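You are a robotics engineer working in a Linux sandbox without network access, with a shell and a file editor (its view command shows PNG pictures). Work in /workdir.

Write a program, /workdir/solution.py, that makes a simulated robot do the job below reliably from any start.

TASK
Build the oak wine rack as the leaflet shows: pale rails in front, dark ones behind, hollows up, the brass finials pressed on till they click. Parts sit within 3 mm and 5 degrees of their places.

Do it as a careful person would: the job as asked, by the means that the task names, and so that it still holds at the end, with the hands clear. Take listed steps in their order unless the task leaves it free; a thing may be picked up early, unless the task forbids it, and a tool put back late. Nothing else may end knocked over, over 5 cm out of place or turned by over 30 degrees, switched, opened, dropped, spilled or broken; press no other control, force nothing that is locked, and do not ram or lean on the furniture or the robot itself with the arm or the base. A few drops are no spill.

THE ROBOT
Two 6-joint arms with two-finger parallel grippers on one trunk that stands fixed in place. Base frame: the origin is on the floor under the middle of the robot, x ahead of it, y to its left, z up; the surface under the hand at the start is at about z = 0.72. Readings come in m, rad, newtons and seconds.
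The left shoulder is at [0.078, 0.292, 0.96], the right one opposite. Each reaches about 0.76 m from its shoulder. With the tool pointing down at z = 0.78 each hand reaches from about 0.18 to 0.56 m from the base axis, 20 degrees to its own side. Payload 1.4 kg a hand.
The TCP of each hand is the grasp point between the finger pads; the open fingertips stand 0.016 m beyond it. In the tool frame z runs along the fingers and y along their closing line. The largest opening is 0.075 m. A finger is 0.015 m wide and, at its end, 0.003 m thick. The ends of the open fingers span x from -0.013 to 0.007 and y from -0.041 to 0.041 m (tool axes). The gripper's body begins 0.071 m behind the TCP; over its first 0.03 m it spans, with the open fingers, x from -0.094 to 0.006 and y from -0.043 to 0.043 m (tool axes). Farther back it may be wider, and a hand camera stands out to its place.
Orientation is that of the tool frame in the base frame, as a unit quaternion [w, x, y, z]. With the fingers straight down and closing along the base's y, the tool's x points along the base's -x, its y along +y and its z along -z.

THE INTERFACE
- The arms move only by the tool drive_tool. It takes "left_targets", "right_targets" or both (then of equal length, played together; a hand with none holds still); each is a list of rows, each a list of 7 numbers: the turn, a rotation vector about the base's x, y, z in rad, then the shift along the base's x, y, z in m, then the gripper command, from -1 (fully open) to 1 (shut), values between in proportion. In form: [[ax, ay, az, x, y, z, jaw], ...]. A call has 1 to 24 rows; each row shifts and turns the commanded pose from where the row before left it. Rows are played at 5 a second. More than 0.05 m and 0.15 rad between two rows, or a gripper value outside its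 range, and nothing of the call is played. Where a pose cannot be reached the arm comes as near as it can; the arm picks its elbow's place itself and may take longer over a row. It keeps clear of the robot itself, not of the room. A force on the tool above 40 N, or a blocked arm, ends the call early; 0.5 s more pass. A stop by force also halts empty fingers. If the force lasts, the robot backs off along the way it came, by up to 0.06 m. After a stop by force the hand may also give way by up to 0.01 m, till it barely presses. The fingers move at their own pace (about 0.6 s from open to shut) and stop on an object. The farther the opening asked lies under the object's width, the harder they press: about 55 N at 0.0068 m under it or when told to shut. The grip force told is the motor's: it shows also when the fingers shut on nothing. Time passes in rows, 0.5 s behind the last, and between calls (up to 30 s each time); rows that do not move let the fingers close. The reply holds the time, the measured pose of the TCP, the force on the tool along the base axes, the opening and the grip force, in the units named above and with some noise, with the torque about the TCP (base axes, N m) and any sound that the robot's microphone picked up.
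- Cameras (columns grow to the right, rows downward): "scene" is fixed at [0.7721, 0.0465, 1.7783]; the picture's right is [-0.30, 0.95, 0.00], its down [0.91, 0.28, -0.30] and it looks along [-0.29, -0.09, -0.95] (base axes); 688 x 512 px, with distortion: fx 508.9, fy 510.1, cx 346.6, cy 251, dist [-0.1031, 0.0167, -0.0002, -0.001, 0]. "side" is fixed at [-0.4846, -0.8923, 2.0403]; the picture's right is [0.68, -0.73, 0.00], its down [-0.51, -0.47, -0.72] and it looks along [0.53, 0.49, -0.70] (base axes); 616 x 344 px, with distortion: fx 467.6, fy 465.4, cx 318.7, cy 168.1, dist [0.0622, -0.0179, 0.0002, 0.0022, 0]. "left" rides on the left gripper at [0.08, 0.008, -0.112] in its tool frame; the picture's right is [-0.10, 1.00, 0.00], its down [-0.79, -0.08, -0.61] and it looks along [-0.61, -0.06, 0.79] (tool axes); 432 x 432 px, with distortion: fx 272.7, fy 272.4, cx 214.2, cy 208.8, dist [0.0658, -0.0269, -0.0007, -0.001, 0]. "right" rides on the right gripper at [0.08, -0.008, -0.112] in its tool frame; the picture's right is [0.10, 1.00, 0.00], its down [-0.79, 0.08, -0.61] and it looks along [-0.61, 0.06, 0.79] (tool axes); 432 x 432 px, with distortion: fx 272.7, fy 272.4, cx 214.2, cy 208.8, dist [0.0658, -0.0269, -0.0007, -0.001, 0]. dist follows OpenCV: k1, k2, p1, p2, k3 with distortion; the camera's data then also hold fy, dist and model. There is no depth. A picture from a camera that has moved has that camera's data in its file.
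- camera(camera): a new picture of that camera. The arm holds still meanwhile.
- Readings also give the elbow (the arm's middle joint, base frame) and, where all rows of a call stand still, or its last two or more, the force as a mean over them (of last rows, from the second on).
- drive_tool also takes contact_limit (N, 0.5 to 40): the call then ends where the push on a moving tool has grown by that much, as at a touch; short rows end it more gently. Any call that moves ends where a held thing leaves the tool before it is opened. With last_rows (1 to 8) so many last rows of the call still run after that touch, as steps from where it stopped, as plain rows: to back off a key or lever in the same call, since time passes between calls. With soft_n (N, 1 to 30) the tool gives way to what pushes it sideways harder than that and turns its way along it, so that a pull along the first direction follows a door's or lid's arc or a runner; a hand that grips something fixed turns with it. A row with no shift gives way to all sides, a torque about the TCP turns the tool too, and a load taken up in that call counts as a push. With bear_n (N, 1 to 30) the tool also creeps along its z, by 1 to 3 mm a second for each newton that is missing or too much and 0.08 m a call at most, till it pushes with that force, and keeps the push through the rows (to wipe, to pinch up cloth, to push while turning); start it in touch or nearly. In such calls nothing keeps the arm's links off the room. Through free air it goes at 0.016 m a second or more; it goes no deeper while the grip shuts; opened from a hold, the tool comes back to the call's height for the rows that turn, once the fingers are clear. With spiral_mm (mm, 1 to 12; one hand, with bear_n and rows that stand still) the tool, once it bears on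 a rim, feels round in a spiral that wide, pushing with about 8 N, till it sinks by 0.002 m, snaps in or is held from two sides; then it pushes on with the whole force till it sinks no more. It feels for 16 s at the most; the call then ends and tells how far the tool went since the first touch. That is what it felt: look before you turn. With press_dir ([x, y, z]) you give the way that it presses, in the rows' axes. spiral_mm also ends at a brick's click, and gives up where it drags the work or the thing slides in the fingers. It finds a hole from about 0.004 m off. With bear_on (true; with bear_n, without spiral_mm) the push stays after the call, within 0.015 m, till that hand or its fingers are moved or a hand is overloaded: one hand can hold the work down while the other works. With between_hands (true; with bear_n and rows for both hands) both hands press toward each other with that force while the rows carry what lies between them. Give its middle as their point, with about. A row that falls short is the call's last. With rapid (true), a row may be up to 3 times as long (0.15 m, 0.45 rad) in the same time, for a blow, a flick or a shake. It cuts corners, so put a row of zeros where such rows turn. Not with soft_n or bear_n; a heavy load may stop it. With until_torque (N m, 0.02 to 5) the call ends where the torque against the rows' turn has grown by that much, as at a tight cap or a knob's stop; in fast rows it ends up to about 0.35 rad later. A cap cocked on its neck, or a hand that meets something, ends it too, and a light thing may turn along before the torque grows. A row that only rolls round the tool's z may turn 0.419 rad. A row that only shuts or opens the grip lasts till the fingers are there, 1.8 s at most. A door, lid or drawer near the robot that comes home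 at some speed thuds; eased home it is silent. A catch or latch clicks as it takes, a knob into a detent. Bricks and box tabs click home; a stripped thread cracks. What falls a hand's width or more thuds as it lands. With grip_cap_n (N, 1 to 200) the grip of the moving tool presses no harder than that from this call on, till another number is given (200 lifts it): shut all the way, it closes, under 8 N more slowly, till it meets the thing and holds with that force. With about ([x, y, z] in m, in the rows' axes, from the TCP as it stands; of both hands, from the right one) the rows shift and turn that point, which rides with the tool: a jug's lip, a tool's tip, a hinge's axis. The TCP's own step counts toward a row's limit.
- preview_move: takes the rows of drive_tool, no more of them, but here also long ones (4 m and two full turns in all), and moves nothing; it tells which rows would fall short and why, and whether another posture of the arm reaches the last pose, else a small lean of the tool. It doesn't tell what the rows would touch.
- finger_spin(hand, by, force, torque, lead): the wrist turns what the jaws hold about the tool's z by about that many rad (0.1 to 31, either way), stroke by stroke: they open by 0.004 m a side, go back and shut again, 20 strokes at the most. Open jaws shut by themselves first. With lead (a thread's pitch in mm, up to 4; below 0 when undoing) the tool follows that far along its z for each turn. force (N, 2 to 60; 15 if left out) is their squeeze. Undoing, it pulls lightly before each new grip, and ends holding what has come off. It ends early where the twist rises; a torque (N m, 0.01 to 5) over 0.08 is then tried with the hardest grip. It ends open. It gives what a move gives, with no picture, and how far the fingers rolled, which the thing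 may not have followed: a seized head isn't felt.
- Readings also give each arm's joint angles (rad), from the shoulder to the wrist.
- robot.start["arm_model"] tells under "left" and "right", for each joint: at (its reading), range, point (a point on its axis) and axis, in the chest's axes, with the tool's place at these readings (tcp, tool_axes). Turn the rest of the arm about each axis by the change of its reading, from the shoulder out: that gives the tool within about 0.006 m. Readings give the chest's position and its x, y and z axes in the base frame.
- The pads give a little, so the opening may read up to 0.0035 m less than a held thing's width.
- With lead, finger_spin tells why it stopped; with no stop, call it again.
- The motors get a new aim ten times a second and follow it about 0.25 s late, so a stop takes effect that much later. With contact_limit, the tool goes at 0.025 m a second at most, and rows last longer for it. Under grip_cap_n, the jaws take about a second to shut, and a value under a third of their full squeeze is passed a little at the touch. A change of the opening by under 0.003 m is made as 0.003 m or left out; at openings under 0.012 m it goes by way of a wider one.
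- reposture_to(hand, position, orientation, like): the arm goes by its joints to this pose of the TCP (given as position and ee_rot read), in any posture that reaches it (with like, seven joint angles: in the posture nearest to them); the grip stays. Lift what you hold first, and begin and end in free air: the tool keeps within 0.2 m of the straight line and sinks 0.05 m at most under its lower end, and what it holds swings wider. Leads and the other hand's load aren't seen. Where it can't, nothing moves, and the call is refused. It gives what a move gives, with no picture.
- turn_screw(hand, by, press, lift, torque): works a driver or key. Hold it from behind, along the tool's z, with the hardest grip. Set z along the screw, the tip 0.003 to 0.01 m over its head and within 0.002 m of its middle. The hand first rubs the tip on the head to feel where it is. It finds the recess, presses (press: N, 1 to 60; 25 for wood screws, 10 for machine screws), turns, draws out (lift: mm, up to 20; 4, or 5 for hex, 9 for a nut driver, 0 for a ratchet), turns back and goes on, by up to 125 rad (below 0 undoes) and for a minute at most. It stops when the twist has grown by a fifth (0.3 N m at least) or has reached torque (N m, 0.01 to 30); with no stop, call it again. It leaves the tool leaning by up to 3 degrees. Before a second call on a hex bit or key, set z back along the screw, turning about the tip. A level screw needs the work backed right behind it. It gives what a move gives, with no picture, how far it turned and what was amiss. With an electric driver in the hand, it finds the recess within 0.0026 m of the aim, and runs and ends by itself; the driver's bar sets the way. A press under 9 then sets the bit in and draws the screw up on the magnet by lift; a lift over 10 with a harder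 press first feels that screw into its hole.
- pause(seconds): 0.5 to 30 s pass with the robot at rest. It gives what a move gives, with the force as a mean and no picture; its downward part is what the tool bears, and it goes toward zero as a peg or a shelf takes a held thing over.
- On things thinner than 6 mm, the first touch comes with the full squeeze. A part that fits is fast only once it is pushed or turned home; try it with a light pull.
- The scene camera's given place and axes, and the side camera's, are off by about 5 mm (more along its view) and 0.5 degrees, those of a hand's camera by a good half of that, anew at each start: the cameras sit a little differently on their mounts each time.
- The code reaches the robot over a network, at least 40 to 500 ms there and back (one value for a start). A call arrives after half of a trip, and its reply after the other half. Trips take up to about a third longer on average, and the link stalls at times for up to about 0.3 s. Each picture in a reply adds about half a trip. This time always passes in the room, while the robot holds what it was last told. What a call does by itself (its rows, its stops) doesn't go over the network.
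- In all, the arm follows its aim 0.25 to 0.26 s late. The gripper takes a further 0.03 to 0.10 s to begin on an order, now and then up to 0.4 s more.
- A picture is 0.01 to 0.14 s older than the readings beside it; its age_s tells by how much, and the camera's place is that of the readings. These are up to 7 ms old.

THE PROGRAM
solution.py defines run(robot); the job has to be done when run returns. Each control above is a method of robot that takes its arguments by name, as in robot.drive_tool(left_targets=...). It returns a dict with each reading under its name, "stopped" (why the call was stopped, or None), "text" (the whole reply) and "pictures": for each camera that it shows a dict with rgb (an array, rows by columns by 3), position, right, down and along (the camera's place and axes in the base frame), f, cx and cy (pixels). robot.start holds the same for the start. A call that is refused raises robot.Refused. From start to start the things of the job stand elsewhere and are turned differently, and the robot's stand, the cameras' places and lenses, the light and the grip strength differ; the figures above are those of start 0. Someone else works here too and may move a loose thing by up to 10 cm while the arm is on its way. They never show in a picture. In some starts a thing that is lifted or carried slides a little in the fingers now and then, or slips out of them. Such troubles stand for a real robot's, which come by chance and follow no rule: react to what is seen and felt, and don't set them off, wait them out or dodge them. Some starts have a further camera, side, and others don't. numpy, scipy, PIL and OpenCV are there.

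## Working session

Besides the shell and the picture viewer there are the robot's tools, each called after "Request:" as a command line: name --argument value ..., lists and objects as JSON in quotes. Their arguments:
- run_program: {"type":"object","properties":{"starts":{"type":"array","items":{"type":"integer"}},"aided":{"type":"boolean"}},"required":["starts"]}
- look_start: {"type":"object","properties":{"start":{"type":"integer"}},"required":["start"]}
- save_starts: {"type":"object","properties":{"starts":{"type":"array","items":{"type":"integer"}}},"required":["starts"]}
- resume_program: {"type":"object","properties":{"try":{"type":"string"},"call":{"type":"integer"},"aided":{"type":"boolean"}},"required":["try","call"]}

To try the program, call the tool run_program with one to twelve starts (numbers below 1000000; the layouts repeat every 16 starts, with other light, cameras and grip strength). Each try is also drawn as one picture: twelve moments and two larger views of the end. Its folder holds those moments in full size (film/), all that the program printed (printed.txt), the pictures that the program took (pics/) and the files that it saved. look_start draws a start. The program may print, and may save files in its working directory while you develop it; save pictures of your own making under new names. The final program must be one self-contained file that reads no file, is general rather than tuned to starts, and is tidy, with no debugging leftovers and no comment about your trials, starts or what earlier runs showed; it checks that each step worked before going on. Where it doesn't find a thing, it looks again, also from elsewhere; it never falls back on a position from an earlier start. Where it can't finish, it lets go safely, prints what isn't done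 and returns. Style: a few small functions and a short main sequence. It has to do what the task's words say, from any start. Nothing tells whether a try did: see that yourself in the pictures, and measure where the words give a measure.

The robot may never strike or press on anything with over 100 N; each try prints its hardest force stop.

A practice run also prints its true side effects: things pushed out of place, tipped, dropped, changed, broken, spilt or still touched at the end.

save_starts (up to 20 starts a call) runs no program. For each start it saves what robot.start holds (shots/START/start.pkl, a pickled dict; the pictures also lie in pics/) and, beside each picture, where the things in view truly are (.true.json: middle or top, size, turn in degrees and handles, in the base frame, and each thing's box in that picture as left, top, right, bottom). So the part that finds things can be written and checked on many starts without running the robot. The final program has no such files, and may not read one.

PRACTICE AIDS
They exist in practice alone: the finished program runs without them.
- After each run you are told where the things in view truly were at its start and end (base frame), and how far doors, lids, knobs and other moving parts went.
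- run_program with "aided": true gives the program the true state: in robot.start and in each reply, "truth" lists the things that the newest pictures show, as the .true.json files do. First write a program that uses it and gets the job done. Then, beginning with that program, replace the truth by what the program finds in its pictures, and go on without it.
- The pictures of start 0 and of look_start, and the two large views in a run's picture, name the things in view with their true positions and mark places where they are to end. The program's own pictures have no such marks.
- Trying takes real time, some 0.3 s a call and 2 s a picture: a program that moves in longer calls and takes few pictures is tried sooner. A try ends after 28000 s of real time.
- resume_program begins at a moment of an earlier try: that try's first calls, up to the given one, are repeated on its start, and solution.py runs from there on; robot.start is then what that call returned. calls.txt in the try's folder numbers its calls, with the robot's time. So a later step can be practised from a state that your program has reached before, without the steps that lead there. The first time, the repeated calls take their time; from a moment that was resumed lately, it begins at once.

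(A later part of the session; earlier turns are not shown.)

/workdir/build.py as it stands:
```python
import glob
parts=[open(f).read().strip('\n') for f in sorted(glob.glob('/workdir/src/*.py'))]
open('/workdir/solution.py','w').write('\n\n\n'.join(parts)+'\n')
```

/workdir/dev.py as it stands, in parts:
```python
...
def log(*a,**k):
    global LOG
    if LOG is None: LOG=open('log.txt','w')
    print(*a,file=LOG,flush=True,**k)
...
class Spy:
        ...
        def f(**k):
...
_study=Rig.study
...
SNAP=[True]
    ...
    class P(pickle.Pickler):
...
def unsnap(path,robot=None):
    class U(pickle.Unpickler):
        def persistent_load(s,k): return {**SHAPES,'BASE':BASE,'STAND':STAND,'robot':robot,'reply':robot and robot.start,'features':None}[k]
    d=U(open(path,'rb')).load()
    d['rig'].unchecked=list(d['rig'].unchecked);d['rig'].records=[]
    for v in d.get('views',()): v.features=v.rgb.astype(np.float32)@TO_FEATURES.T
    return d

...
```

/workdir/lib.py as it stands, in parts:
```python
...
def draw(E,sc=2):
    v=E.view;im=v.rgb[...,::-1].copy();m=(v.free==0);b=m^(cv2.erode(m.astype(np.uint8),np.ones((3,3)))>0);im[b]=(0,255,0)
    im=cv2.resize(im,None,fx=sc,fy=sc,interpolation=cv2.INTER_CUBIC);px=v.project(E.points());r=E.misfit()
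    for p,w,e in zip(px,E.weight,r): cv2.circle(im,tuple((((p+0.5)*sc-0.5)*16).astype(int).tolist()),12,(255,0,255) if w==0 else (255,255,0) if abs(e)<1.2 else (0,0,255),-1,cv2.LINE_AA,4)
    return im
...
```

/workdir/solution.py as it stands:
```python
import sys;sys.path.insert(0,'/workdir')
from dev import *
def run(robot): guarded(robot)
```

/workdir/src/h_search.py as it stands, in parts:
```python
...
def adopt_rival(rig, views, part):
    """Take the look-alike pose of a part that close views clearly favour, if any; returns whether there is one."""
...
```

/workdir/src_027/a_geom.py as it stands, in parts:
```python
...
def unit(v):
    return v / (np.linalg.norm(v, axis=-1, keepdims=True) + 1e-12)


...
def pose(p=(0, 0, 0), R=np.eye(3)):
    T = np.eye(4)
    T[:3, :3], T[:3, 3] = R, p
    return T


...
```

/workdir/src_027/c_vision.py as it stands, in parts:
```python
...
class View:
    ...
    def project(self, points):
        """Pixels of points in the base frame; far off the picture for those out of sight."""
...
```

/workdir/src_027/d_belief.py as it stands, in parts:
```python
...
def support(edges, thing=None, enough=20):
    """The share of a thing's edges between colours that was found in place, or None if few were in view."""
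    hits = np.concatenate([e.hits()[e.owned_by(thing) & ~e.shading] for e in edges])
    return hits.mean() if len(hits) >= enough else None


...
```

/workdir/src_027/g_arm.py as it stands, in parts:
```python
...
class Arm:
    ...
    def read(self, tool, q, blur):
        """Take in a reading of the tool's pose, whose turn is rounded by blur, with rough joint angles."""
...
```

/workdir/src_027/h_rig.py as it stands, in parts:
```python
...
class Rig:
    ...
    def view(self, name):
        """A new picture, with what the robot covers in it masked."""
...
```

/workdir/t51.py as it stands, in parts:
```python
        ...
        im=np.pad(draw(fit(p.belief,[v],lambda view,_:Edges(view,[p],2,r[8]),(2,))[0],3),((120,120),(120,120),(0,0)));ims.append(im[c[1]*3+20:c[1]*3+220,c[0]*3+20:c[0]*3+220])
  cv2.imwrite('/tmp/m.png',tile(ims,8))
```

Request:
run_program --starts '[301,302,18,27,19,22]' --aided true

```text
start 301: the program ran to its end; ended at 1685 s after 859 calls; force stops 0; side effects: none; picture: runs/028_start301/film.png
truly, at the start (base frame, m): pale neck rail middle [0.5, 0.24, 0.75], turned 0.0 degrees; dark bottle rail middle [0.5, -0.12, 0.75], turned 0.0 degrees; turned post middle [0.6, 0.412, 0.793], turned -90.0 degrees; turned post middle [0.538, 0.412, 0.793], turned -90.0 degrees; turned post middle [0.476, 0.412, 0.793], turned -90.0 degrees; turned post middle [0.414, 0.412, 0.793], turned -90.0 degrees; pale neck rail middle [0.5, 0.296, 0.75], turned 0.0 degrees; dark bottle rail middle [0.5, -0.176, 0.75], turned 0.0 degrees; turned post middle [0.6, -0.292, 0.793], turned -90.0 degrees; turned post middle [0.538, -0.292, 0.793], turned -90.0 degrees; turned post middle [0.476, -0.292, 0.793], turned -90.0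 degrees; turned post middle [0.414, -0.292, 0.793], turned -90.0 degrees; pale neck rail middle [0.5, 0.352, 0.75], turned 0.0 degrees; dark bottle rail middle [0.5, -0.232, 0.75], turned 0.0 degrees; side tie middle [0.357, 0.17, 0.751], turned 0.0 degrees; side tie middle [0.357, -0.05, 0.751], turned 0.0 degrees
truly, at the end (base frame, m): pale neck rail middle [0.44, 0.06, 0.766], turned -90.0 degrees; dark bottle rail middle [0.601, 0.06, 0.858], turned 90.0 degrees; turned post middle [0.6, 0.17, 0.833], turned -135.0 degrees; turned post middle [0.601, 0.17, 0.925], turned -103.0 degrees; turned post middle [0.44, 0.17, 0.925], turned -116.0 degrees; turned post middle [0.44, 0.17, 0.833], turned -119.0 degrees; pale neck rail middle [0.441, 0.06, 0.858], turned -90.0 degrees; dark bottle rail middle [0.6, 0.06, 0.766], turned -90.0 degrees; turned post middle [0.6, -0.05, 0.925], turned -29.0 degrees; turned post middle [0.6, -0.05, 0.833], turned 15.0 degrees; turned post middle [0.44, -0.05, 0.925], turned -59.0 degrees; turned post middle [0.44, -0.05, 0.833], turned -59.0 degrees; pale neck rail middle [0.44, 0.06, 0.95], turned -90.0 degrees; dark bottle rail middle [0.6, 0.06, 0.95], turned 90.0 degrees; side tie middle [0.52, 0.17, 0.966], turned 90.0 degrees; side tie middle [0.521, -0.05, 0.966], turned -90.0 degrees
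dark rail, tier 1: the dark rail is not seen where it should be
dark rail, tier 1: the dark rail does not go over its pegs
dark rail, tier 2: the dark rail is not seen where it should be
finial, tier 3: the part has slipped out of the fingers
The rack is built.

start 302: the program ran to its end; ended at 1702 s after 808 calls; force stops 0; side effects: none; picture: runs/028_start302/film.png
truly, at the start (base frame, m): pale neck rail middle [0.4, 0.19, 0.75], turned 0.0 degrees; dark bottle rail middle [0.4, -0.17, 0.75], turned 0.0 degrees; turned post middle [0.5, 0.362, 0.793], turned -90.0 degrees; turned post middle [0.438, 0.362, 0.793], turned -90.0 degrees; turned post middle [0.376, 0.362, 0.793], turned -90.0 degrees; turned post middle [0.314, 0.362, 0.793], turned -90.0 degrees; pale neck rail middle [0.4, 0.246, 0.75], turned 0.0 degrees; dark bottle rail middle [0.4, -0.226, 0.75], turned 0.0 degrees; turned post middle [0.5, -0.342, 0.793], turned -90.0 degrees; turned post middle [0.438, -0.342, 0.793], turned -90.0 degrees; turned post middle [0.376, -0.342, 0.793], turned -90.0 degrees; turned post middle [0.314, -0.342, 0.793], turned -90.0 degrees; pale neck rail middle [0.4, 0.302, 0.75], turned 0.0 degrees; dark bottle rail middle [0.4, -0.282, 0.75], turned 0.0 degrees; side tie middle [0.257, 0.12, 0.751], turned 0.0 degrees; side tie middle [0.257, -0.1, 0.751], turned 0.0 degrees
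truly, at the end (base frame, m): pale neck rail middle [0.34, 0.009, 0.766], turned -90.0 degrees; dark bottle rail middle [0.5, 0.009, 0.766], turned 90.0 degrees; turned post middle [0.5, 0.119, 0.833], turned -125.0 degrees; turned post middle [0.5, 0.12, 0.925], turned -135.0 degrees; turned post middle [0.34, 0.119, 0.925], turned -131.0 degrees; turned post middle [0.34, 0.119, 0.833], turned -135.0 degrees; pale neck rail middle [0.34, 0.01, 0.858], turned -90.0 degrees; dark bottle rail middle [0.5, 0.01, 0.858], turned 90.0 degrees; turned post middle [0.5, -0.1, 0.833], turned -59.0 degrees; turned post middle [0.5, -0.1, 0.925], turned -60.0 degrees; turned post middle [0.34, -0.101, 0.833], turned -46.0 degrees; turned post middle [0.34, -0.101, 0.925], turned -45.0 degrees; pale neck rail middle [0.34, 0.009, 0.95], turned -90.0 degrees; dark bottle rail middle [0.5, 0.01, 0.95], turned -90.0 degrees; side tie middle [0.42, 0.12, 0.966], turned 90.0 degrees; side tie middle [0.42, -0.101, 0.966], turned -90.0 degrees
finial, tier 3: right hand out of reach, approached as far as the arm can
finial, tier 3: the part has slipped out of the fingers
The rack is built.

start 18: the program ran to its end; ended at 1706 s after 971 calls; force stops 0; side effects: none; picture: runs/028_start18/film.png
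truly, at the start (base frame, m): pale neck rail middle [0.55, 0.19, 0.75], turned 0.0 degrees; dark bottle rail middle [0.55, -0.17, 0.75], turned 0.0 degrees; turned post middle [0.65, 0.362, 0.793], turned -90.0 degrees; turned post middle [0.588, 0.362, 0.793], turned -90.0 degrees; turned post middle [0.526, 0.362, 0.793], turned -90.0 degrees; turned post middle [0.464, 0.362, 0.793], turned -90.0 degrees; pale neck rail middle [0.55, 0.246, 0.75], turned 0.0 degrees; dark bottle rail middle [0.55, -0.226, 0.75], turned 0.0 degrees; turned post middle [0.65, -0.342, 0.793], turned -90.0 degrees; turned post middle [0.588, -0.342, 0.793], turned -90.0 degrees; turned post middle [0.526, -0.342, 0.793], turned -90.0 degrees; turned post middle [0.464, -0.342, 0.793], turned -90.0 degrees; pale neck rail middle [0.55, 0.302, 0.75], turned 0.0 degrees; dark bottle rail middle [0.55, -0.282, 0.75], turned 0.0 degrees; side tie middle [0.407, 0.12, 0.751], turned 0.0 degrees; side tie middle [0.407, -0.1, 0.751], turned 0.0 degrees
truly, at the end (base frame, m): pale neck rail middle [0.49, 0.01, 0.766], turned -90.0 degrees; dark bottle rail middle [0.65, 0.01, 0.766], turned 90.0 degrees; turned post middle [0.651, 0.12, 0.925], turned -135.0 degrees; turned post middle [0.65, 0.12, 0.833], turned -179.0 degrees; turned post middle [0.49, 0.12, 0.925], turned -120.0 degrees; turned post middle [0.49, 0.12, 0.833], turned -120.0 degrees; pale neck rail middle [0.491, 0.01, 0.858], turned -90.0 degrees; dark bottle rail middle [0.651, 0.01, 0.858], turned 90.0 degrees; turned post middle [0.65, -0.1, 0.925], turned -45.0 degrees; turned post middle [0.65, -0.1, 0.833], turned 1.0 degrees; turned post middle [0.49, -0.099, 0.925], turned -50.0 degrees; turned post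 middle [0.49, -0.1, 0.833], turned -17.0 degrees; pale neck rail middle [0.49, 0.01, 0.95], turned -90.0 degrees; dark bottle rail middle [0.651, 0.01, 0.95], turned 90.0 degrees; side tie middle [0.57, 0.12, 0.966], turned 90.0 degrees; side tie middle [0.57, -0.099, 0.966], turned -90.0 degrees
pale rail, tier 1: the pale rail does not lie as it seemed to
post, tier 1: the post does not go over its pegs
post, tier 2: the part has slipped out of the fingers
The rack is built.

start 27: the program ran to its end; ended at 1648 s after 913 calls; force stops 0; side effects: none; picture: runs/028_start27/film.png
truly, at the start (base frame, m): pale neck rail middle [0.55, 0.19, 0.75], turned 0.0 degrees; dark bottle rail middle [0.55, -0.17, 0.75], turned 0.0 degrees; turned post middle [0.65, 0.362, 0.793], turned -90.0 degrees; turned post middle [0.588, 0.362, 0.793], turned -90.0 degrees; turned post middle [0.526, 0.362, 0.793], turned -90.0 degrees; turned post middle [0.464, 0.362, 0.793], turned -90.0 degrees; pale neck rail middle [0.55, 0.246, 0.75], turned 0.0 degrees; dark bottle rail middle [0.55, -0.226, 0.75], turned 0.0 degrees; turned post middle [0.65, -0.342, 0.793], turned -90.0 degrees; turned post middle [0.588, -0.342, 0.793], turned -90.0 degrees; turned post middle [0.526, -0.342, 0.793], turned -90.0 degrees; turned post middle [0.464, -0.342, 0.793], turned -90.0 degrees; pale neck rail middle [0.55, 0.302, 0.75], turned 0.0 degrees; dark bottle rail middle [0.55, -0.282, 0.75], turned 0.0 degrees; side tie middle [0.407, 0.12, 0.751], turned 0.0 degrees; side tie middle [0.407, -0.1, 0.751], turned 0.0 degrees
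truly, at the end (base frame, m): pale neck rail middle [0.49, 0.009, 0.766], turned -90.0 degrees; dark bottle rail middle [0.65, 0.01, 0.766], turned 90.0 degrees; turned post middle [0.65, 0.119, 0.925], turned -135.0 degrees; turned post middle [0.65, 0.12, 0.833], turned -179.0 degrees; turned post middle [0.49, 0.12, 0.925], turned -121.0 degrees; turned post middle [0.49, 0.12, 0.833], turned -121.0 degrees; pale neck rail middle [0.49, 0.009, 0.858], turned -90.0 degrees; dark bottle rail middle [0.65, 0.01, 0.858], turned 90.0 degrees; turned post middle [0.65, -0.1, 0.925], turned -44.0 degrees; turned post middle [0.65, -0.1, 0.833], turned 1.0 degrees; turned post middle [0.49, -0.1, 0.925], turned -75.0 degrees; turned post middle [0.49, -0.1, 0.833], turned -58.0 degrees; pale neck rail middle [0.489, 0.01, 0.95], turned -90.0 degrees; dark bottle rail middle [0.649, 0.01, 0.95], turned 90.0 degrees; side tie middle [0.57, 0.119, 0.966], turned 90.0 degrees; side tie middle [0.569, -0.1, 0.966], turned -90.0 degrees
finial, tier 3: the finial does not lie as it seemed to
finial, tier 3: the finial is not between the fingers
finial, tier 3: the finial is not seen where it should be
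finial, tier 3: the part has slipped out of the fingers
finial, tier 3: the finial does not lie as it seemed to
finial, tier 3: the finial does not lie as it seemed to
finial, tier 3: the finial has been moved
The rack is built.

start 19: the program ran to its end; ended at 1518 s after 893 calls; force stops 0; side effects: none; picture: runs/028_start19/film.png
truly, at the start (base frame, m): pale neck rail middle [0.5, 0.04, 0.75], turned 0.0 degrees; dark bottle rail middle [0.5, -0.32, 0.75], turned 0.0 degrees; turned post middle [0.6, 0.212, 0.793], turned -90.0 degrees; turned post middle [0.538, 0.212, 0.793], turned -90.0 degrees; turned post middle [0.476, 0.212, 0.793], turned -90.0 degrees; turned post middle [0.414, 0.212, 0.793], turned -90.0 degrees; pale neck rail middle [0.5, 0.096, 0.75], turned 0.0 degrees; dark bottle rail middle [0.5, -0.376, 0.75], turned 0.0 degrees; turned post middle [0.6, -0.492, 0.793], turned -90.0 degrees; turned post middle [0.538, -0.492, 0.793], turned -90.0 degrees; turned post middle [0.476, -0.492, 0.793], turned -90.0 degrees; turned post middle [0.414, -0.492, 0.793], turned -90.0 degrees; pale neck rail middle [0.5, 0.152, 0.75], turned 0.0 degrees; dark bottle rail middle [0.5, -0.432, 0.75], turned 0.0 degrees; side tie middle [0.357, -0.03, 0.751], turned 0.0 degrees; side tie middle [0.357, -0.25, 0.751], turned 0.0 degrees
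truly, at the end (base frame, m): pale neck rail middle [0.44, -0.14, 0.766], turned -90.0 degrees; dark bottle rail middle [0.6, -0.14, 0.766], turned 90.0 degrees; turned post middle [0.6, -0.03, 0.833], turned -43.0 degrees; turned post middle [0.6, -0.03, 0.925], turned -45.0 degrees; turned post middle [0.44, -0.03, 0.925], turned -118.0 degrees; turned post middle [0.44, -0.03, 0.833], turned -119.0 degrees; pale neck rail middle [0.441, -0.14, 0.858], turned -90.0 degrees; dark bottle rail middle [0.601, -0.14, 0.858], turned 90.0 degrees; turned post middle [0.601, -0.25, 0.925], turned -59.0 degrees; turned post middle [0.6, -0.25, 0.833], turned -60.0 degrees; turned post middle [0.441, -0.25, 0.925], turned -60.0 degrees; turned post middle [0.44, -0.25, 0.833], turned -45.0 degrees; pale neck rail middle [0.44, -0.14, 0.95], turned -90.0 degrees; dark bottle rail middle [0.6, -0.14, 0.95], turned 90.0 degrees; side tie middle [0.52, -0.03, 0.966], turned 90.0 degrees; side tie middle [0.521, -0.25, 0.966], turned -90.0 degrees
dark rail, tier 3: the part has slipped out of the fingers
dark rail, tier 3: the dark rail is not seen where it should be
finial, tier 3: the part has slipped out of the fingers
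The rack is built.

start 22: the program ran to its end; ended at 1609 s after 844 calls; force stops 0; side effects: none; picture: runs/028_start22/film.png
truly, at the start (base frame, m): pale neck rail middle [0.5, 0.19, 0.75], turned 0.0 degrees; dark bottle rail middle [0.5, -0.17, 0.75], turned 0.0 degrees; turned post middle [0.6, 0.362, 0.793], turned -90.0 degrees; turned post middle [0.538, 0.362, 0.793], turned -90.0 degrees; turned post middle [0.476, 0.362, 0.793], turned -90.0 degrees; turned post middle [0.414, 0.362, 0.793], turned -90.0 degrees; pale neck rail middle [0.5, 0.246, 0.75], turned 0.0 degrees; dark bottle rail middle [0.5, -0.226, 0.75], turned 0.0 degrees; turned post middle [0.6, -0.342, 0.793], turned -90.0 degrees; turned post middle [0.538, -0.342, 0.793], turned -90.0 degrees; turned post middle [0.476, -0.342, 0.793], turned -90.0 degrees; turned post middle [0.414, -0.342, 0.793], turned -90.0 degrees; pale neck rail middle [0.5, 0.302, 0.75], turned 0.0 degrees; dark bottle rail middle [0.5, -0.282, 0.75], turned 0.0 degrees; side tie middle [0.357, 0.12, 0.751], turned 0.0 degrees; side tie middle [0.357, -0.1, 0.751], turned 0.0 degrees
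truly, at the end (base frame, m): pale neck rail middle [0.44, 0.01, 0.766], turned -90.0 degrees; dark bottle rail middle [0.6, 0.009, 0.766], turned -90.0 degrees; turned post middle [0.6, 0.12, 0.833], turned -136.0 degrees; turned post middle [0.599, 0.12, 0.925], turned -103.0 degrees; turned post middle [0.439, 0.12, 0.925], turned -136.0 degrees; turned post middle [0.44, 0.12, 0.833], turned -135.0 degrees; pale neck rail middle [0.44, 0.009, 0.858], turned -90.0 degrees; dark bottle rail middle [0.6, 0.009, 0.858], turned 90.0 degrees; turned post middle [0.6, -0.1, 0.833], turned -45.0 degrees; turned post middle [0.599, -0.1, 0.925], turned -73.0 degrees; turned post middle [0.44, -0.1, 0.925], turned -46.0 degrees; turned post middle [0.44, -0.1, 0.833], turned -45.0 degrees; pale neck rail middle [0.439, 0.01, 0.95], turned -90.0 degrees; dark bottle rail middle [0.599, 0.01, 0.95], turned 90.0 degrees; side tie middle [0.519, 0.12, 0.966], turned 90.0 degrees; side tie middle [0.52, -0.101, 0.966], turned -90.0 degrees
The rack is built.
```

```bash
cd /workdir; python3 build.py; cat ends.py; python3 ends.py /tmp/e.png runs/028_*; for d in runs/028_*; do echo $d; grep -E "^  push|STOP.*block|^- press|heights.*\[ *[-0-9.]*\] " $d/log.txt | awk '/push/{f=1} f' | cut -c1-150 | awk '/^  push /{printf "%s  ", $2} /pushed/{printf "[%s w%s] ", $2, $4} /STOP/{printf "BLOCK "} /- press/{printf "PRESS "} /heights/{print}'; done
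```

```text
import sys,cv2,glob,numpy as np
# ends.py out runs... : last film frame of each run, cropped round the rack
ims=[]
for r in sys.argv[2:]:
    im=cv2.imread(sorted(glob.glob(r+'/film/11_*'))[0]); f=im.astype(float);b,g,rr=f[...,0],f[...,1],f[...,2]
    m=cv2.GaussianBlur(((g>rr)&(g>b+18)).astype(np.float32),(0,0),25);m[:60]=m[-60:]=0;m[:,:150]=m[:,-150:]=0
    y,x=np.unravel_index(m.argmax(),m.shape);y=int(np.clip(y,110,290))
    c=cv2.resize(im[y-110:y+110,x-110:x+110],None,fx=2,fy=2,interpolation=cv2.INTER_CUBIC); cv2.putText(c,r.split('/')[-1],(4,16),0,0.6,(0,0,255),2); ims.append(c)
while len(ims)%4: ims.append(0*ims[0])
cv2.imwrite(sys.argv[1],np.vstack([np.hstack(ims[k:k+4]) for k in range(0,len(ims),4)]))
runs/028_start18
19  [True w20.7]   heights [0.18] astray 0.1
19  [True w20.4]   heights [0.45] astray 0.2
19  [False w20.4] 25  [True w20.4]   heights [0.21] astray 0.2
19  [True w20.7]   heights [0.22] astray 0.2
runs/028_start19
19  [True w20.7]   heights [0.44] astray 0.1
19  [True w20.5]   heights [0.09] astray 0.2
19  [True w20.7]   heights [0.48] astray 0.3
19  [True w20.5]   heights [0.34] astray 0.2
runs/028_start22
19  [False w20.4] 25  [True w20.2]   heights [0.15] astray 0.1
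19  [False w20.7] 25  [True w20.7]   heights [0.09] astray 0.5
19  [True w20.2]   heights [0.49] astray 0.3
19  [True w20.2]   heights [0.46] astray 0.1
runs/028_start27
19  [True w20.7]   heights [0.64] astray 0.4
19  [True w20.4]   heights [0.53] astray 0.4
19  [True w20.2]   heights [0.11] astray 0.1
19  [True w20.4]   heights [0.53] astray 0.4
runs/028_start301
19  [True w20.7]   heights [0.18] astray 0.2
19  [False w20.6] 25  [True w20.6]   heights [0.3] astray 1.0
19  [True w20.4]   heights [0.5] astray 0.1
19  [True w19.9]   heights [0.75] astray 0.2
runs/028_start302
19  [False w20.7] 25  [True w20.7]   heights [0.2] astray 0.0
19  [True w20.7]   heights [0.16] astray 0.2
19  [True w21.0]   heights [0.09] astray 0.3
19  [True w20.4]   heights [0.19] astray 0.2
```

View /tmp/e.png

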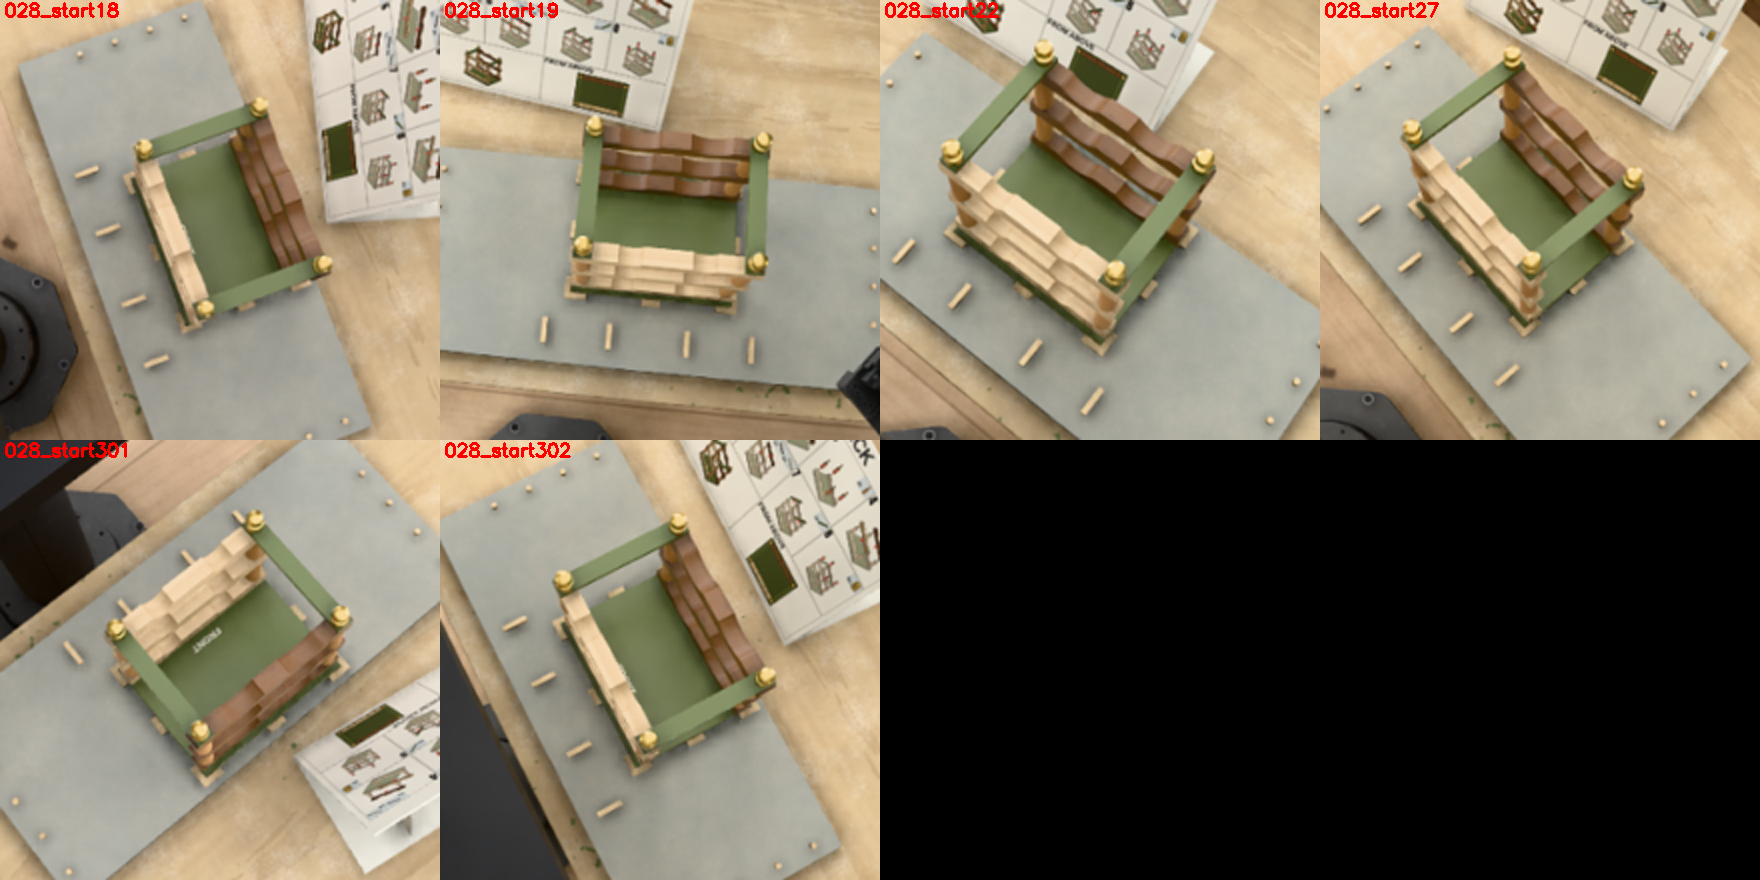

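```bash
cd /workdir; awk '/== seat 16/{f=1} f' runs/028_start27/log.txt | grep -E "^-|^==|look|ADOPT|HEARD|STOP|LOSE|found|none|lost|ODD" | grep -v "\['scene'\] \[" | cut -c1-175 | awk '/RECOVER|ADOPT|pick|found|LOSE|== seat|put_down|hand_over|place|none|lost/{print;next} /finial/{sub(/\] [lr] d.*\|/,"] |");print}' | head -120
```

```text
== seat 16 finial [0] call 684 clock 1147.4 19:39:23
- pick [-183  245   15] tilt0 yaw10 l p[-9  0  3] z[ 0.9  0.  -0.4] y[0. 1. 0.] c0.37 s0
 look#170 ['left'] [0.85] | finial 0.64 d[ 1.02  0.9  -0.03 -0.03 -0.09  8.46] 
  ADOPT [-179  247   12] tilt180 yaw10 
- RECOVER the finial does not lie as it seemed to call 689
  lost []
== seat 16 finial [0] call 694 clock 1180.8 19:40:08
- pick [-183  300   15] tilt0 yaw8 l p[9 0 3] z[-0.9  0.  -0.4] y[-0. -1. -0.] c0.38 s0
 look#173 ['left'] [0.84] | finial 0.84 d[-0.41 -0.55  0.    0.02 -0.07 -1.56] 
 look#174 ['left'] [0.85] | finial 0.85 d[-0.13  0.12  0.01 -0.09  0.05  1.55] 
 look#175 ['left'] [0.81] | finial 0.84 d[ -0.08  -0.93  -0.23 -14.6  -11.07  -1.75] 
- place l p[7 0 2] z[-0.9 -0.  -0.4] y[-0. -1.  0.] c0.20 s0 call 704
 look#176 ['left', 'right'] [0.77, 0.91] | finial 0.9 d[-0.62  0.78 -0.35  0.57  2.03  0.06] 
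 look#177 ['left', 'right'] [0.86, 0.92] | finial 0.87 d[ 0.55  0.58  0.18 -0.41 -2.29  1.91]
 look#178 ['left', 'right'] [0.89, 0.91] | finial 0.83 d[-0.16 -0.21 -0.3   0.64 -0.68 -0.25]
 look#179 ['left', 'right'] [0.83, 0.9] | finial 0.71 d[ 0.41  1.38  0.14 -1.78  1.1   0.89] 
 look#180 ['left', 'right'] [0.81, 0.91] | finial 0.78 d[-0.18  0.33  0.64  0.36 -0.25 -0.  ]
== seat 17 finial [1] call 729 clock 1238.3 19:42:51
- pick [-183 -245   15] tilt0 yaw6 r p[-9  0  3] z[ 0.9  0.  -0.4] y[0. 1. 0.] c0.39 s0
 look#182 ['right'] [0.75] | finial 0.45 d[ 0.37  0.47 -0.    0.07 -0.1  -1.51] 
 look#183 ['right'] [0.76] | finial 0.44 d[ 0.76  1.8  -0.    0.07 -0.06  2.82] 
- RECOVER the finial is not between the fingers call 739
  lost []
== seat 17 finial [1] call 745 clock 1277.5 19:43:49
- pick [-182 -243   15] tilt0 yaw6 r p[-8  0  4] z[ 0.9  0.  -0.5] y[0. 1. 0.] c0.40 s0
 look#186 ['right'] [0.75] | finial 0.12 d[ 0.96 -0.43  0.01  0.03 -0.03 -7.74] 
- RECOVER the finial is not seen where it should be call 748
  LOSE finial [-181 -243   15] tilt0 yaw5
  none | finial | 0.54 [-149 -327   15] tilt0 yaw-0
  found | finial | 0.85 [-149 -327   15] tilt0 yaw-2
  lost []
== seat 17 finial [1] call 754 clock 1300.5 19:44:26
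- pick [-149 -327   15] tilt0 yaw-2 r p[-8  0  4] z[ 0.9  0.  -0.5] y[0. 1. 0.] c0.40 s0
 look#190 ['right'] [0.77] | finial 0.87 d[-0.46 -0.66  0.01 -0.24  0.08  0.65] 
 look#191 ['right'] [0.78] | finial 0.91 d[ 0.01  0.24  0.03 -0.16  0.09 -0.27] 
 look#192 ['right'] [0.86] | finial 0.82 d[-0.22 -0.92 -0.25 -0.99  3.17 -3.18] 
- place r p[-7  0  3] z[ 0.9  0.  -0.5] y[0. 1. 0.] c0.23 s0 call 764
  LOSE finial [-118 -270   48] tilt4 yaw-19
- RECOVER the part has slipped out of the fingers call 766
  found | finial | 0.80? [-141 -269   11] tilt90 yaw-144
  found | finial | 0.86 [-142 -269   11] tilt90 yaw-149
  lost []
== seat 17 finial [1] call 772 clock 1339.0 19:45:35
- pick [-142 -269   11] tilt90 yaw-148 r p[11  0  4] z[-0.9  0.  -0.4] y[-0. -1. -0.] c0.55 s0
 look#196 ['right'] [0.73] | finial 0.78 d[ 0.4   0.25 -0.05  0.21  0.12 20.5 ] 
 look#197 ['right'] [0.85] | finial 0.87 d[-0.03 -0.12 -0.    0.68  0.42  6.08] 
 look#198 ['right'] [0.82] | finial 0.85 d[-0.66  0.07 -3.33 75.25 51.27  2.74] 
- place r p[12  0  4] z[-0.9 -0.  -0.5] y[ 0. -1.  0.] c0.15 s0 call 785
 look#199 ['right', 'left'] [0.8, 0.92] | finial 0.87 d[-2.49 -0.6  -0.36 -1.03 -2.39 -0.18] 
 look#200 ['right', 'left'] [0.84, 0.91] | finial 0.67 d[-0.21  0.25 -0.34  1.   -2.51 -0.49]
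 look#201 ['right', 'left'] [0.88, 0.89] | finial 0.81 d[ 0.33 -0.95 -0.5  -0.57 -3.66 -4.12]
 look#202 ['right', 'left'] [0.88, 0.89] | finial 0.78 d[-0.19  0.26 -0.27  0.6  -2.98  1.44]
 look#203 ['right', 'left'] [0.85, 0.9] | finial 0.75 d[ 0.05  0.02  0.1  -1.66  0.04  0.1 ] 
 look#204 ['right', 'left'] [0.84, 0.88] | finial 0.72 d[-0.41 -0.15  0.52 -0.54  0.1  -0.  ]
== seat 18 finial [2] call 816 clock 1414.8 19:49:14
- pick [-199 -308   11] tilt89 yaw69 r p[10  0 -1] z[-1.  0. -0.] y[-0. -1. -0.] c0.47 s0
 look#206 ['right'] [0.94] | finial 0.9 d[ 0.06  0.71  0.   -0.18 -0.43  3.26] 
 look#207 ['right'] [0.96] | finial 0.94 d[ 0.11  0.14  0.   -0.17 -0.48  1.11] 
 look#208 ['right'] [0.93] | finial 0.81 d[  0.91  -0.05  -0.47  -6.98 -19.01   2.64] 
- place r p[ 8  0 -2] z[-1. -0. -0.] y[ 0. -1.  0.] c0.09 s0 call 827
 look#209 ['right', 'left'] [0.78, 0.87] | finial 0.94 d[-0.08  0.1   0.04 -2.9  -6.12  1.53]
 look#210 ['right', 'left'] [0.79, 0.86] | finial 0.87 d[-0.19 -0.23 -0.44  0.42 -1.11 -1.02]
 look#211 ['right', 'left'] [0.8, 0.84] | finial 0.92 d[-0.03 -0.32  0.07  0.12 -1.   -1.74] 
 look#212 ['right', 'left'] [0.94, 0.84] | finial 0.69 d[-0.14  0.16 -0.27 -0.24  1.15  0.65]
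 look#213 ['right', 'left'] [0.9, 0.84] | finial 0.72 d[-0.03 -0.09  0.12  0.33 -0.45  0.  ] 
== seat 19 finial [3] call 848 clock 1475.7 19:51:50
- pick [-183  245   12] tilt179 yaw11 l p[ 9  0 -3] z[-1.   0.   0.3] y[0. 1. 0.] c0.60 s0
 look#215 ['left'] [0.29] | finial 0.37 d[0. 0. 0. 0. 0. 0.] 
  ADOPT [-181  241   12] tilt90 yaw43 
- RECOVER the finial does not lie as it seemed to call 854
  lost []
== seat 19 finial [3] call 859 clock 1511.8 19:52:36
- pick [-180  243   12] tilt90 yaw26 l p[-10   0  -1] z[1. 0. 0.] y[0. 1. 0.] c0.38 s0
 look#218 ['left'] [0.8] | finial 0.44 d[ -2.58   1.02  -0.15   4.02   1.07 -55.03] 
  ADOPT [-183  245   15] tilt0 yaw22 
- RECOVER the finial does not lie as it seemed to call 862
  lost []
== seat 19 finial [3] call 866 clock 1527.8 19:53:04
- pick [-183  245   15] tilt0 yaw22 r p[-9  0  3] z[ 0.9  0.  -0.4] y[0. 1. 0.] c0.31 s0
 look#221 ['right'] [0.76] | finial 0.71 d[ 3.79  4.29 -0.25 -0.94 -1.17 -2.86] 
 look#222 ['right'] [0.86] | finial 0.88 d[0.52 0.11 0.06 0.54 0.77 2.19] 
- RECOVER the finial has been moved call 873
  LOSE finial [-179  249   15] tilt0 yaw22
  found | finial | 0.75? [-183  245   15] tilt0 yaw1
  found | finial | 0.84 [-183  245   15] tilt0 yaw1
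  lost []
== seat 19 finial [3] call 880 clock 1570.2 19:54:01
- pick [-183  245   15] tilt0 yaw2 r p[-8  0  5] z[ 0.8  0.  -0.6] y[0. 1. 0.] c0.37 s0
 look#226 ['right'] [0.89] | finial 0.71 d[0.14 0.14 0.02 0.27 0.17 2.52] 
 look#227 ['right'] [0.84] | finial 0.71 d[ 0.01  0.15 -0.02  0.25  0.19  0.8 ] 
 look#228 ['right'] [0.87] | finial 0.66 d[-0.77  0.02 -0.55 -1.76 -4.2   2.47] 
- place r p[-9  0  4] z[ 0.8  0.  -0.6] y[0. 1. 0.] c0.09 s0 call 894
 look#229 ['right', 'left'] [0.85, 0.83] | finial 0.78 d[-0.04  0.23  0.99 -1.69 -1.83 -1.71]
 look#230 ['right', 'left'] [0.86, 0.81] | finial 0.73 d[-0.1  -0.05 -0.04 -5.45  2.45 -0.22]
 look#231 ['right', 'left'] [0.84, 0.83] | finial 0.81 d[-0.18  0.79 -0.02  0.94 -1.85  1.2 ]
 look#232 ['right', 'left'] [0.83, 0.84] | finial 0.77 d[-0.21 -0.38  0.53 -0.78 -0.2  -0.  ]
```

```bash
cd /workdir; cat > /tmp/c.py <<'E'
import sys;sys.path.insert(0,'/workdir')
import dev
from dev import *
dev.log=lambda *a,**k:None
dev.dump=lambda *a:None
SNAP[0]=False
ims=[]
for n in map(int,sys.argv[2:]):
    s=unsnap(f'{sys.argv[1]}/s/{n:03d}.pkl');rig=s['rig'];part=s['watched'][0];E=dev._study(rig,s['views'],s['watched']);e=E[0]
    u,v=e.view.project(part.pose[None,:3,3])[0].astype(int);u=np.clip(u,70,360);v=np.clip(v,70,360)
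    a=draw(e,3)[3*(v-70):3*(v+70),3*(u-70):3*(u+70)].copy();b=cv2.resize(e.view.rgb[v-70:v+70,u-70:u+70,::-1],None,fx=3,fy=3,interpolation=cv2.INTER_CUBIC)
    cv2.putText(a,str(n),(4,16),0,0.6,(0,0,255),2);ims.append(np.vstack([a,b]))
cv2.imwrite('/tmp/m.png',np.hstack(ims))
E
python3 /tmp/c.py runs/028_start27 170 182 215 218
```

```text
(no output)
```

View /tmp/m.png

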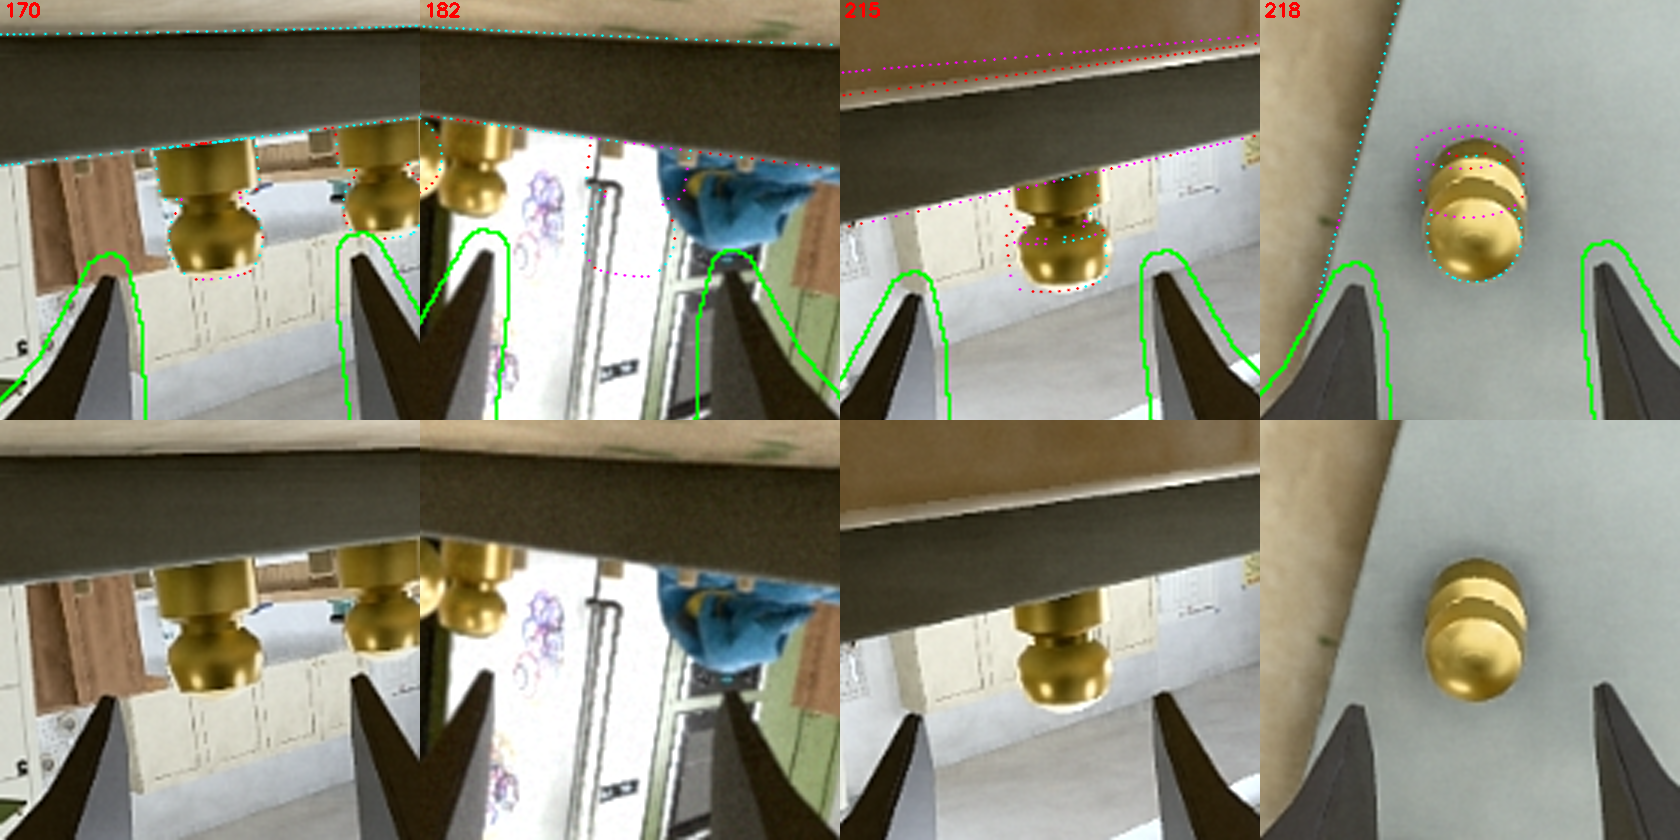

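```bash
cd /workdir; cat > t60.py <<'E'
"""finial rival margins on recorded first looks at picks"""
import dev,glob
from dev import *
dev.log=lambda *a,**k:None
dev.dump=lambda *a:None
SNAP[0]=False
_fa=lib.fit_alone;S=[]
def fa(p,*a): r=_fa(p,*a);S.append((r,p.guess));return r
lib.fit_alone=fa
for r in sys.argv[1:]:
    L=open(r+'/log.txt').read().split('\n');ctx='';k=0
    for l in L:
        if l.startswith('- '): ctx=l;k=0
        m=re.match(r' look#(\d+).*\| (finial) ([\d.]+)',l)
        if not m: continue
        k+=1
        if k>1 or ctx[2:6]!='pick': continue
        s=unsnap(f'{r}/s/{int(m[1]):03d}.pkl');rig=s['rig'];part=s['watched'][0]
        E=dev._study(rig,s['views'],s['watched']);S.clear();T=part.pose
        el=np.arcsin(unit(s['views'][0].pose[:3,3]-T[:3,3])[2])/DEG
        adopt_rival(rig,s['views'],part)
        g=lambda f:max([a for a,P in S[1:] if f(P[2,2])],default=S[0][0]-9)-S[0][0]
        print('%s #%s tilt %.0f elev %.0f view %.2f own %.2f up %+.2f lying %+.2f down %+.2f'%(r[5:],m[1],np.arccos(np.clip(T[2,2],-1,1))/DEG,el,support(E),S[0][0],g(lambda z:z>0.7),g(lambda z:abs(z)<0.7),g(lambda z:z<-0.7)),flush=True)
E
export OMP_NUM_THREADS=1 OPENBLAS_NUM_THREADS=1; R=($(ls -d runs/028_* runs/027_* runs/025_* runs/023_*)); (timeout 570 python3 t60.py ${R[@]:0:14} > /tmp/la1.txt 2>&1 &) ; timeout 570 python3 t60.py ${R[@]:14} > /tmp/la2.txt 2>&1; sleep 10; wc -l /tmp/la?.txt; cat /tmp/la?.txt | sed 's/-9.00/./g' | sort -k6,6g | awk '$12+0>-0.12&&$12!="."||$14+0>-0.12&&$14!="."||$16+0>-0.12&&$16!="."'; echo; cat /tmp/la?.txt | awk '{print $6}' | sort -g | tr '\n' ' '
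```

```text
  40 /tmp/la1.txt
  63 /tmp/la2.txt
 103 total
028_start27 #215 tilt 179 elev -10 view 0.27 own 0.33 up +0.17 lying +0.27 down .
028_start27 #170 tilt 0 elev -5 view 0.76 own 0.57 up . lying -0.16 down +0.07
028_start27 #182 tilt 0 elev -5 view 0.75 own 0.50 up . lying -0.20 down -0.06
025_start27 #278 tilt 0 elev -4 view 0.80 own 0.64 up . lying -0.27 down -0.04
028_start27 #221 tilt 0 elev -4 view 0.76 own 0.64 up . lying -0.26 down -0.01
028_start19 #204 tilt 0 elev 3 view 0.92 own 0.75 up . lying -0.41 down -0.09
028_start27 #186 tilt 0 elev 4 view 0.75 own 0.12 up . lying +0.04 down -0.02
027_start303 #179 tilt 0 elev 11 view 0.83 own 0.46 up . lying -0.23 down -0.10
025_start4 #293 tilt 0 elev 40 view 0.96 own 0.73 up . lying -0.08 down -0.36
027_start305 #211 tilt 0 elev 40 view 0.87 own 0.71 up . lying -0.06 down -0.31
025_start20 #253 tilt 0 elev 41 view 0.95 own 0.75 up . lying -0.07 down -0.36
025_start55 #251 tilt 90 elev 49 view 0.76 own 0.67 up -0.06 lying -0.10 down -0.26
025_start55 #234 tilt 90 elev 63 view 0.63 own 0.44 up -0.03 lying +0.23 down -0.14
028_start27 #218 tilt 90 elev 63 view 0.74 own 0.39 up +0.40 lying +0.02 down +0.15
025_start55 #229 tilt 90 elev 79 view 0.66 own 0.49 up -0.24 lying +0.16 down -0.31

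-10 -5 -5 -5 -5 -5 -4 -4 -4 -4 3 3 4 10 10 10 10 10 11 11 11 11 11 11 11 11 12 12 12 12 18 18 18 19 19 19 19 24 24 25 25 25 26 26 27 31 32 33 33 33 33 33 34 34 34 34 34 34 35 35 36 40 40 40 41 41 41 42 49 50 60 62 62 62 62 63 63 63 63 63 63 63 63 64 64 64 64 64 64 64 64 64 67 70 70 71 71 79 85 85 85 86 86 
```

```bash
cd /workdir; cat > /tmp/t.py <<'E'
import re,glob
n=0
for f in sorted(glob.glob('runs/02[578]_*/log.txt')):
    L=open(f).read().split('\n');ctx=''
    for i,l in enumerate(L):
        if l.startswith('- '): ctx=l
        m=re.match(r' look#(\d+) (\[.*?\]) (\[.*?\]).*\| (\D+) ([\d.]+|None)',l)
        if not m: continue
        n+=1;s=[x for x in eval(m[3]) if x is not None]
        if s and min(s)<0.5 and '027_start301' not in f: print(f[5:-8],m[1],ctx[2:8],m[2],m[3],m[4],m[5],'->',L[i+1][:60] if 'RECOVER' in L[i+1] or 'ADOPT' in L[i+1] else '')
print(n)
E
python3 /tmp/t.py
```

```text
027_start302 80 hand_o ['left', 'right'] [0.21, 0.62] dark rail 0.21 -> - RECOVER the dark rail is not seen where it should be call 
027_start302 82 hand_o ['left', 'right'] [0.02, 0.59] dark rail 0.17 -> - RECOVER the dark rail is not seen where it should be call 
028_start22 179 pick [ ['right'] [0.29] finial 0.44 -> 
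028_start27 215 pick [ ['left'] [0.29] finial 0.37 ->   ADOPT [-181  241   12] tilt90 yaw43 
028_start301 24 place  ['left', 'right'] [0.23, 0.63] dark rail 0.2 -> 
028_start301 25 place  ['left', 'right'] [0.16, 0.65] dark rail 0.1 -> 
3760
```

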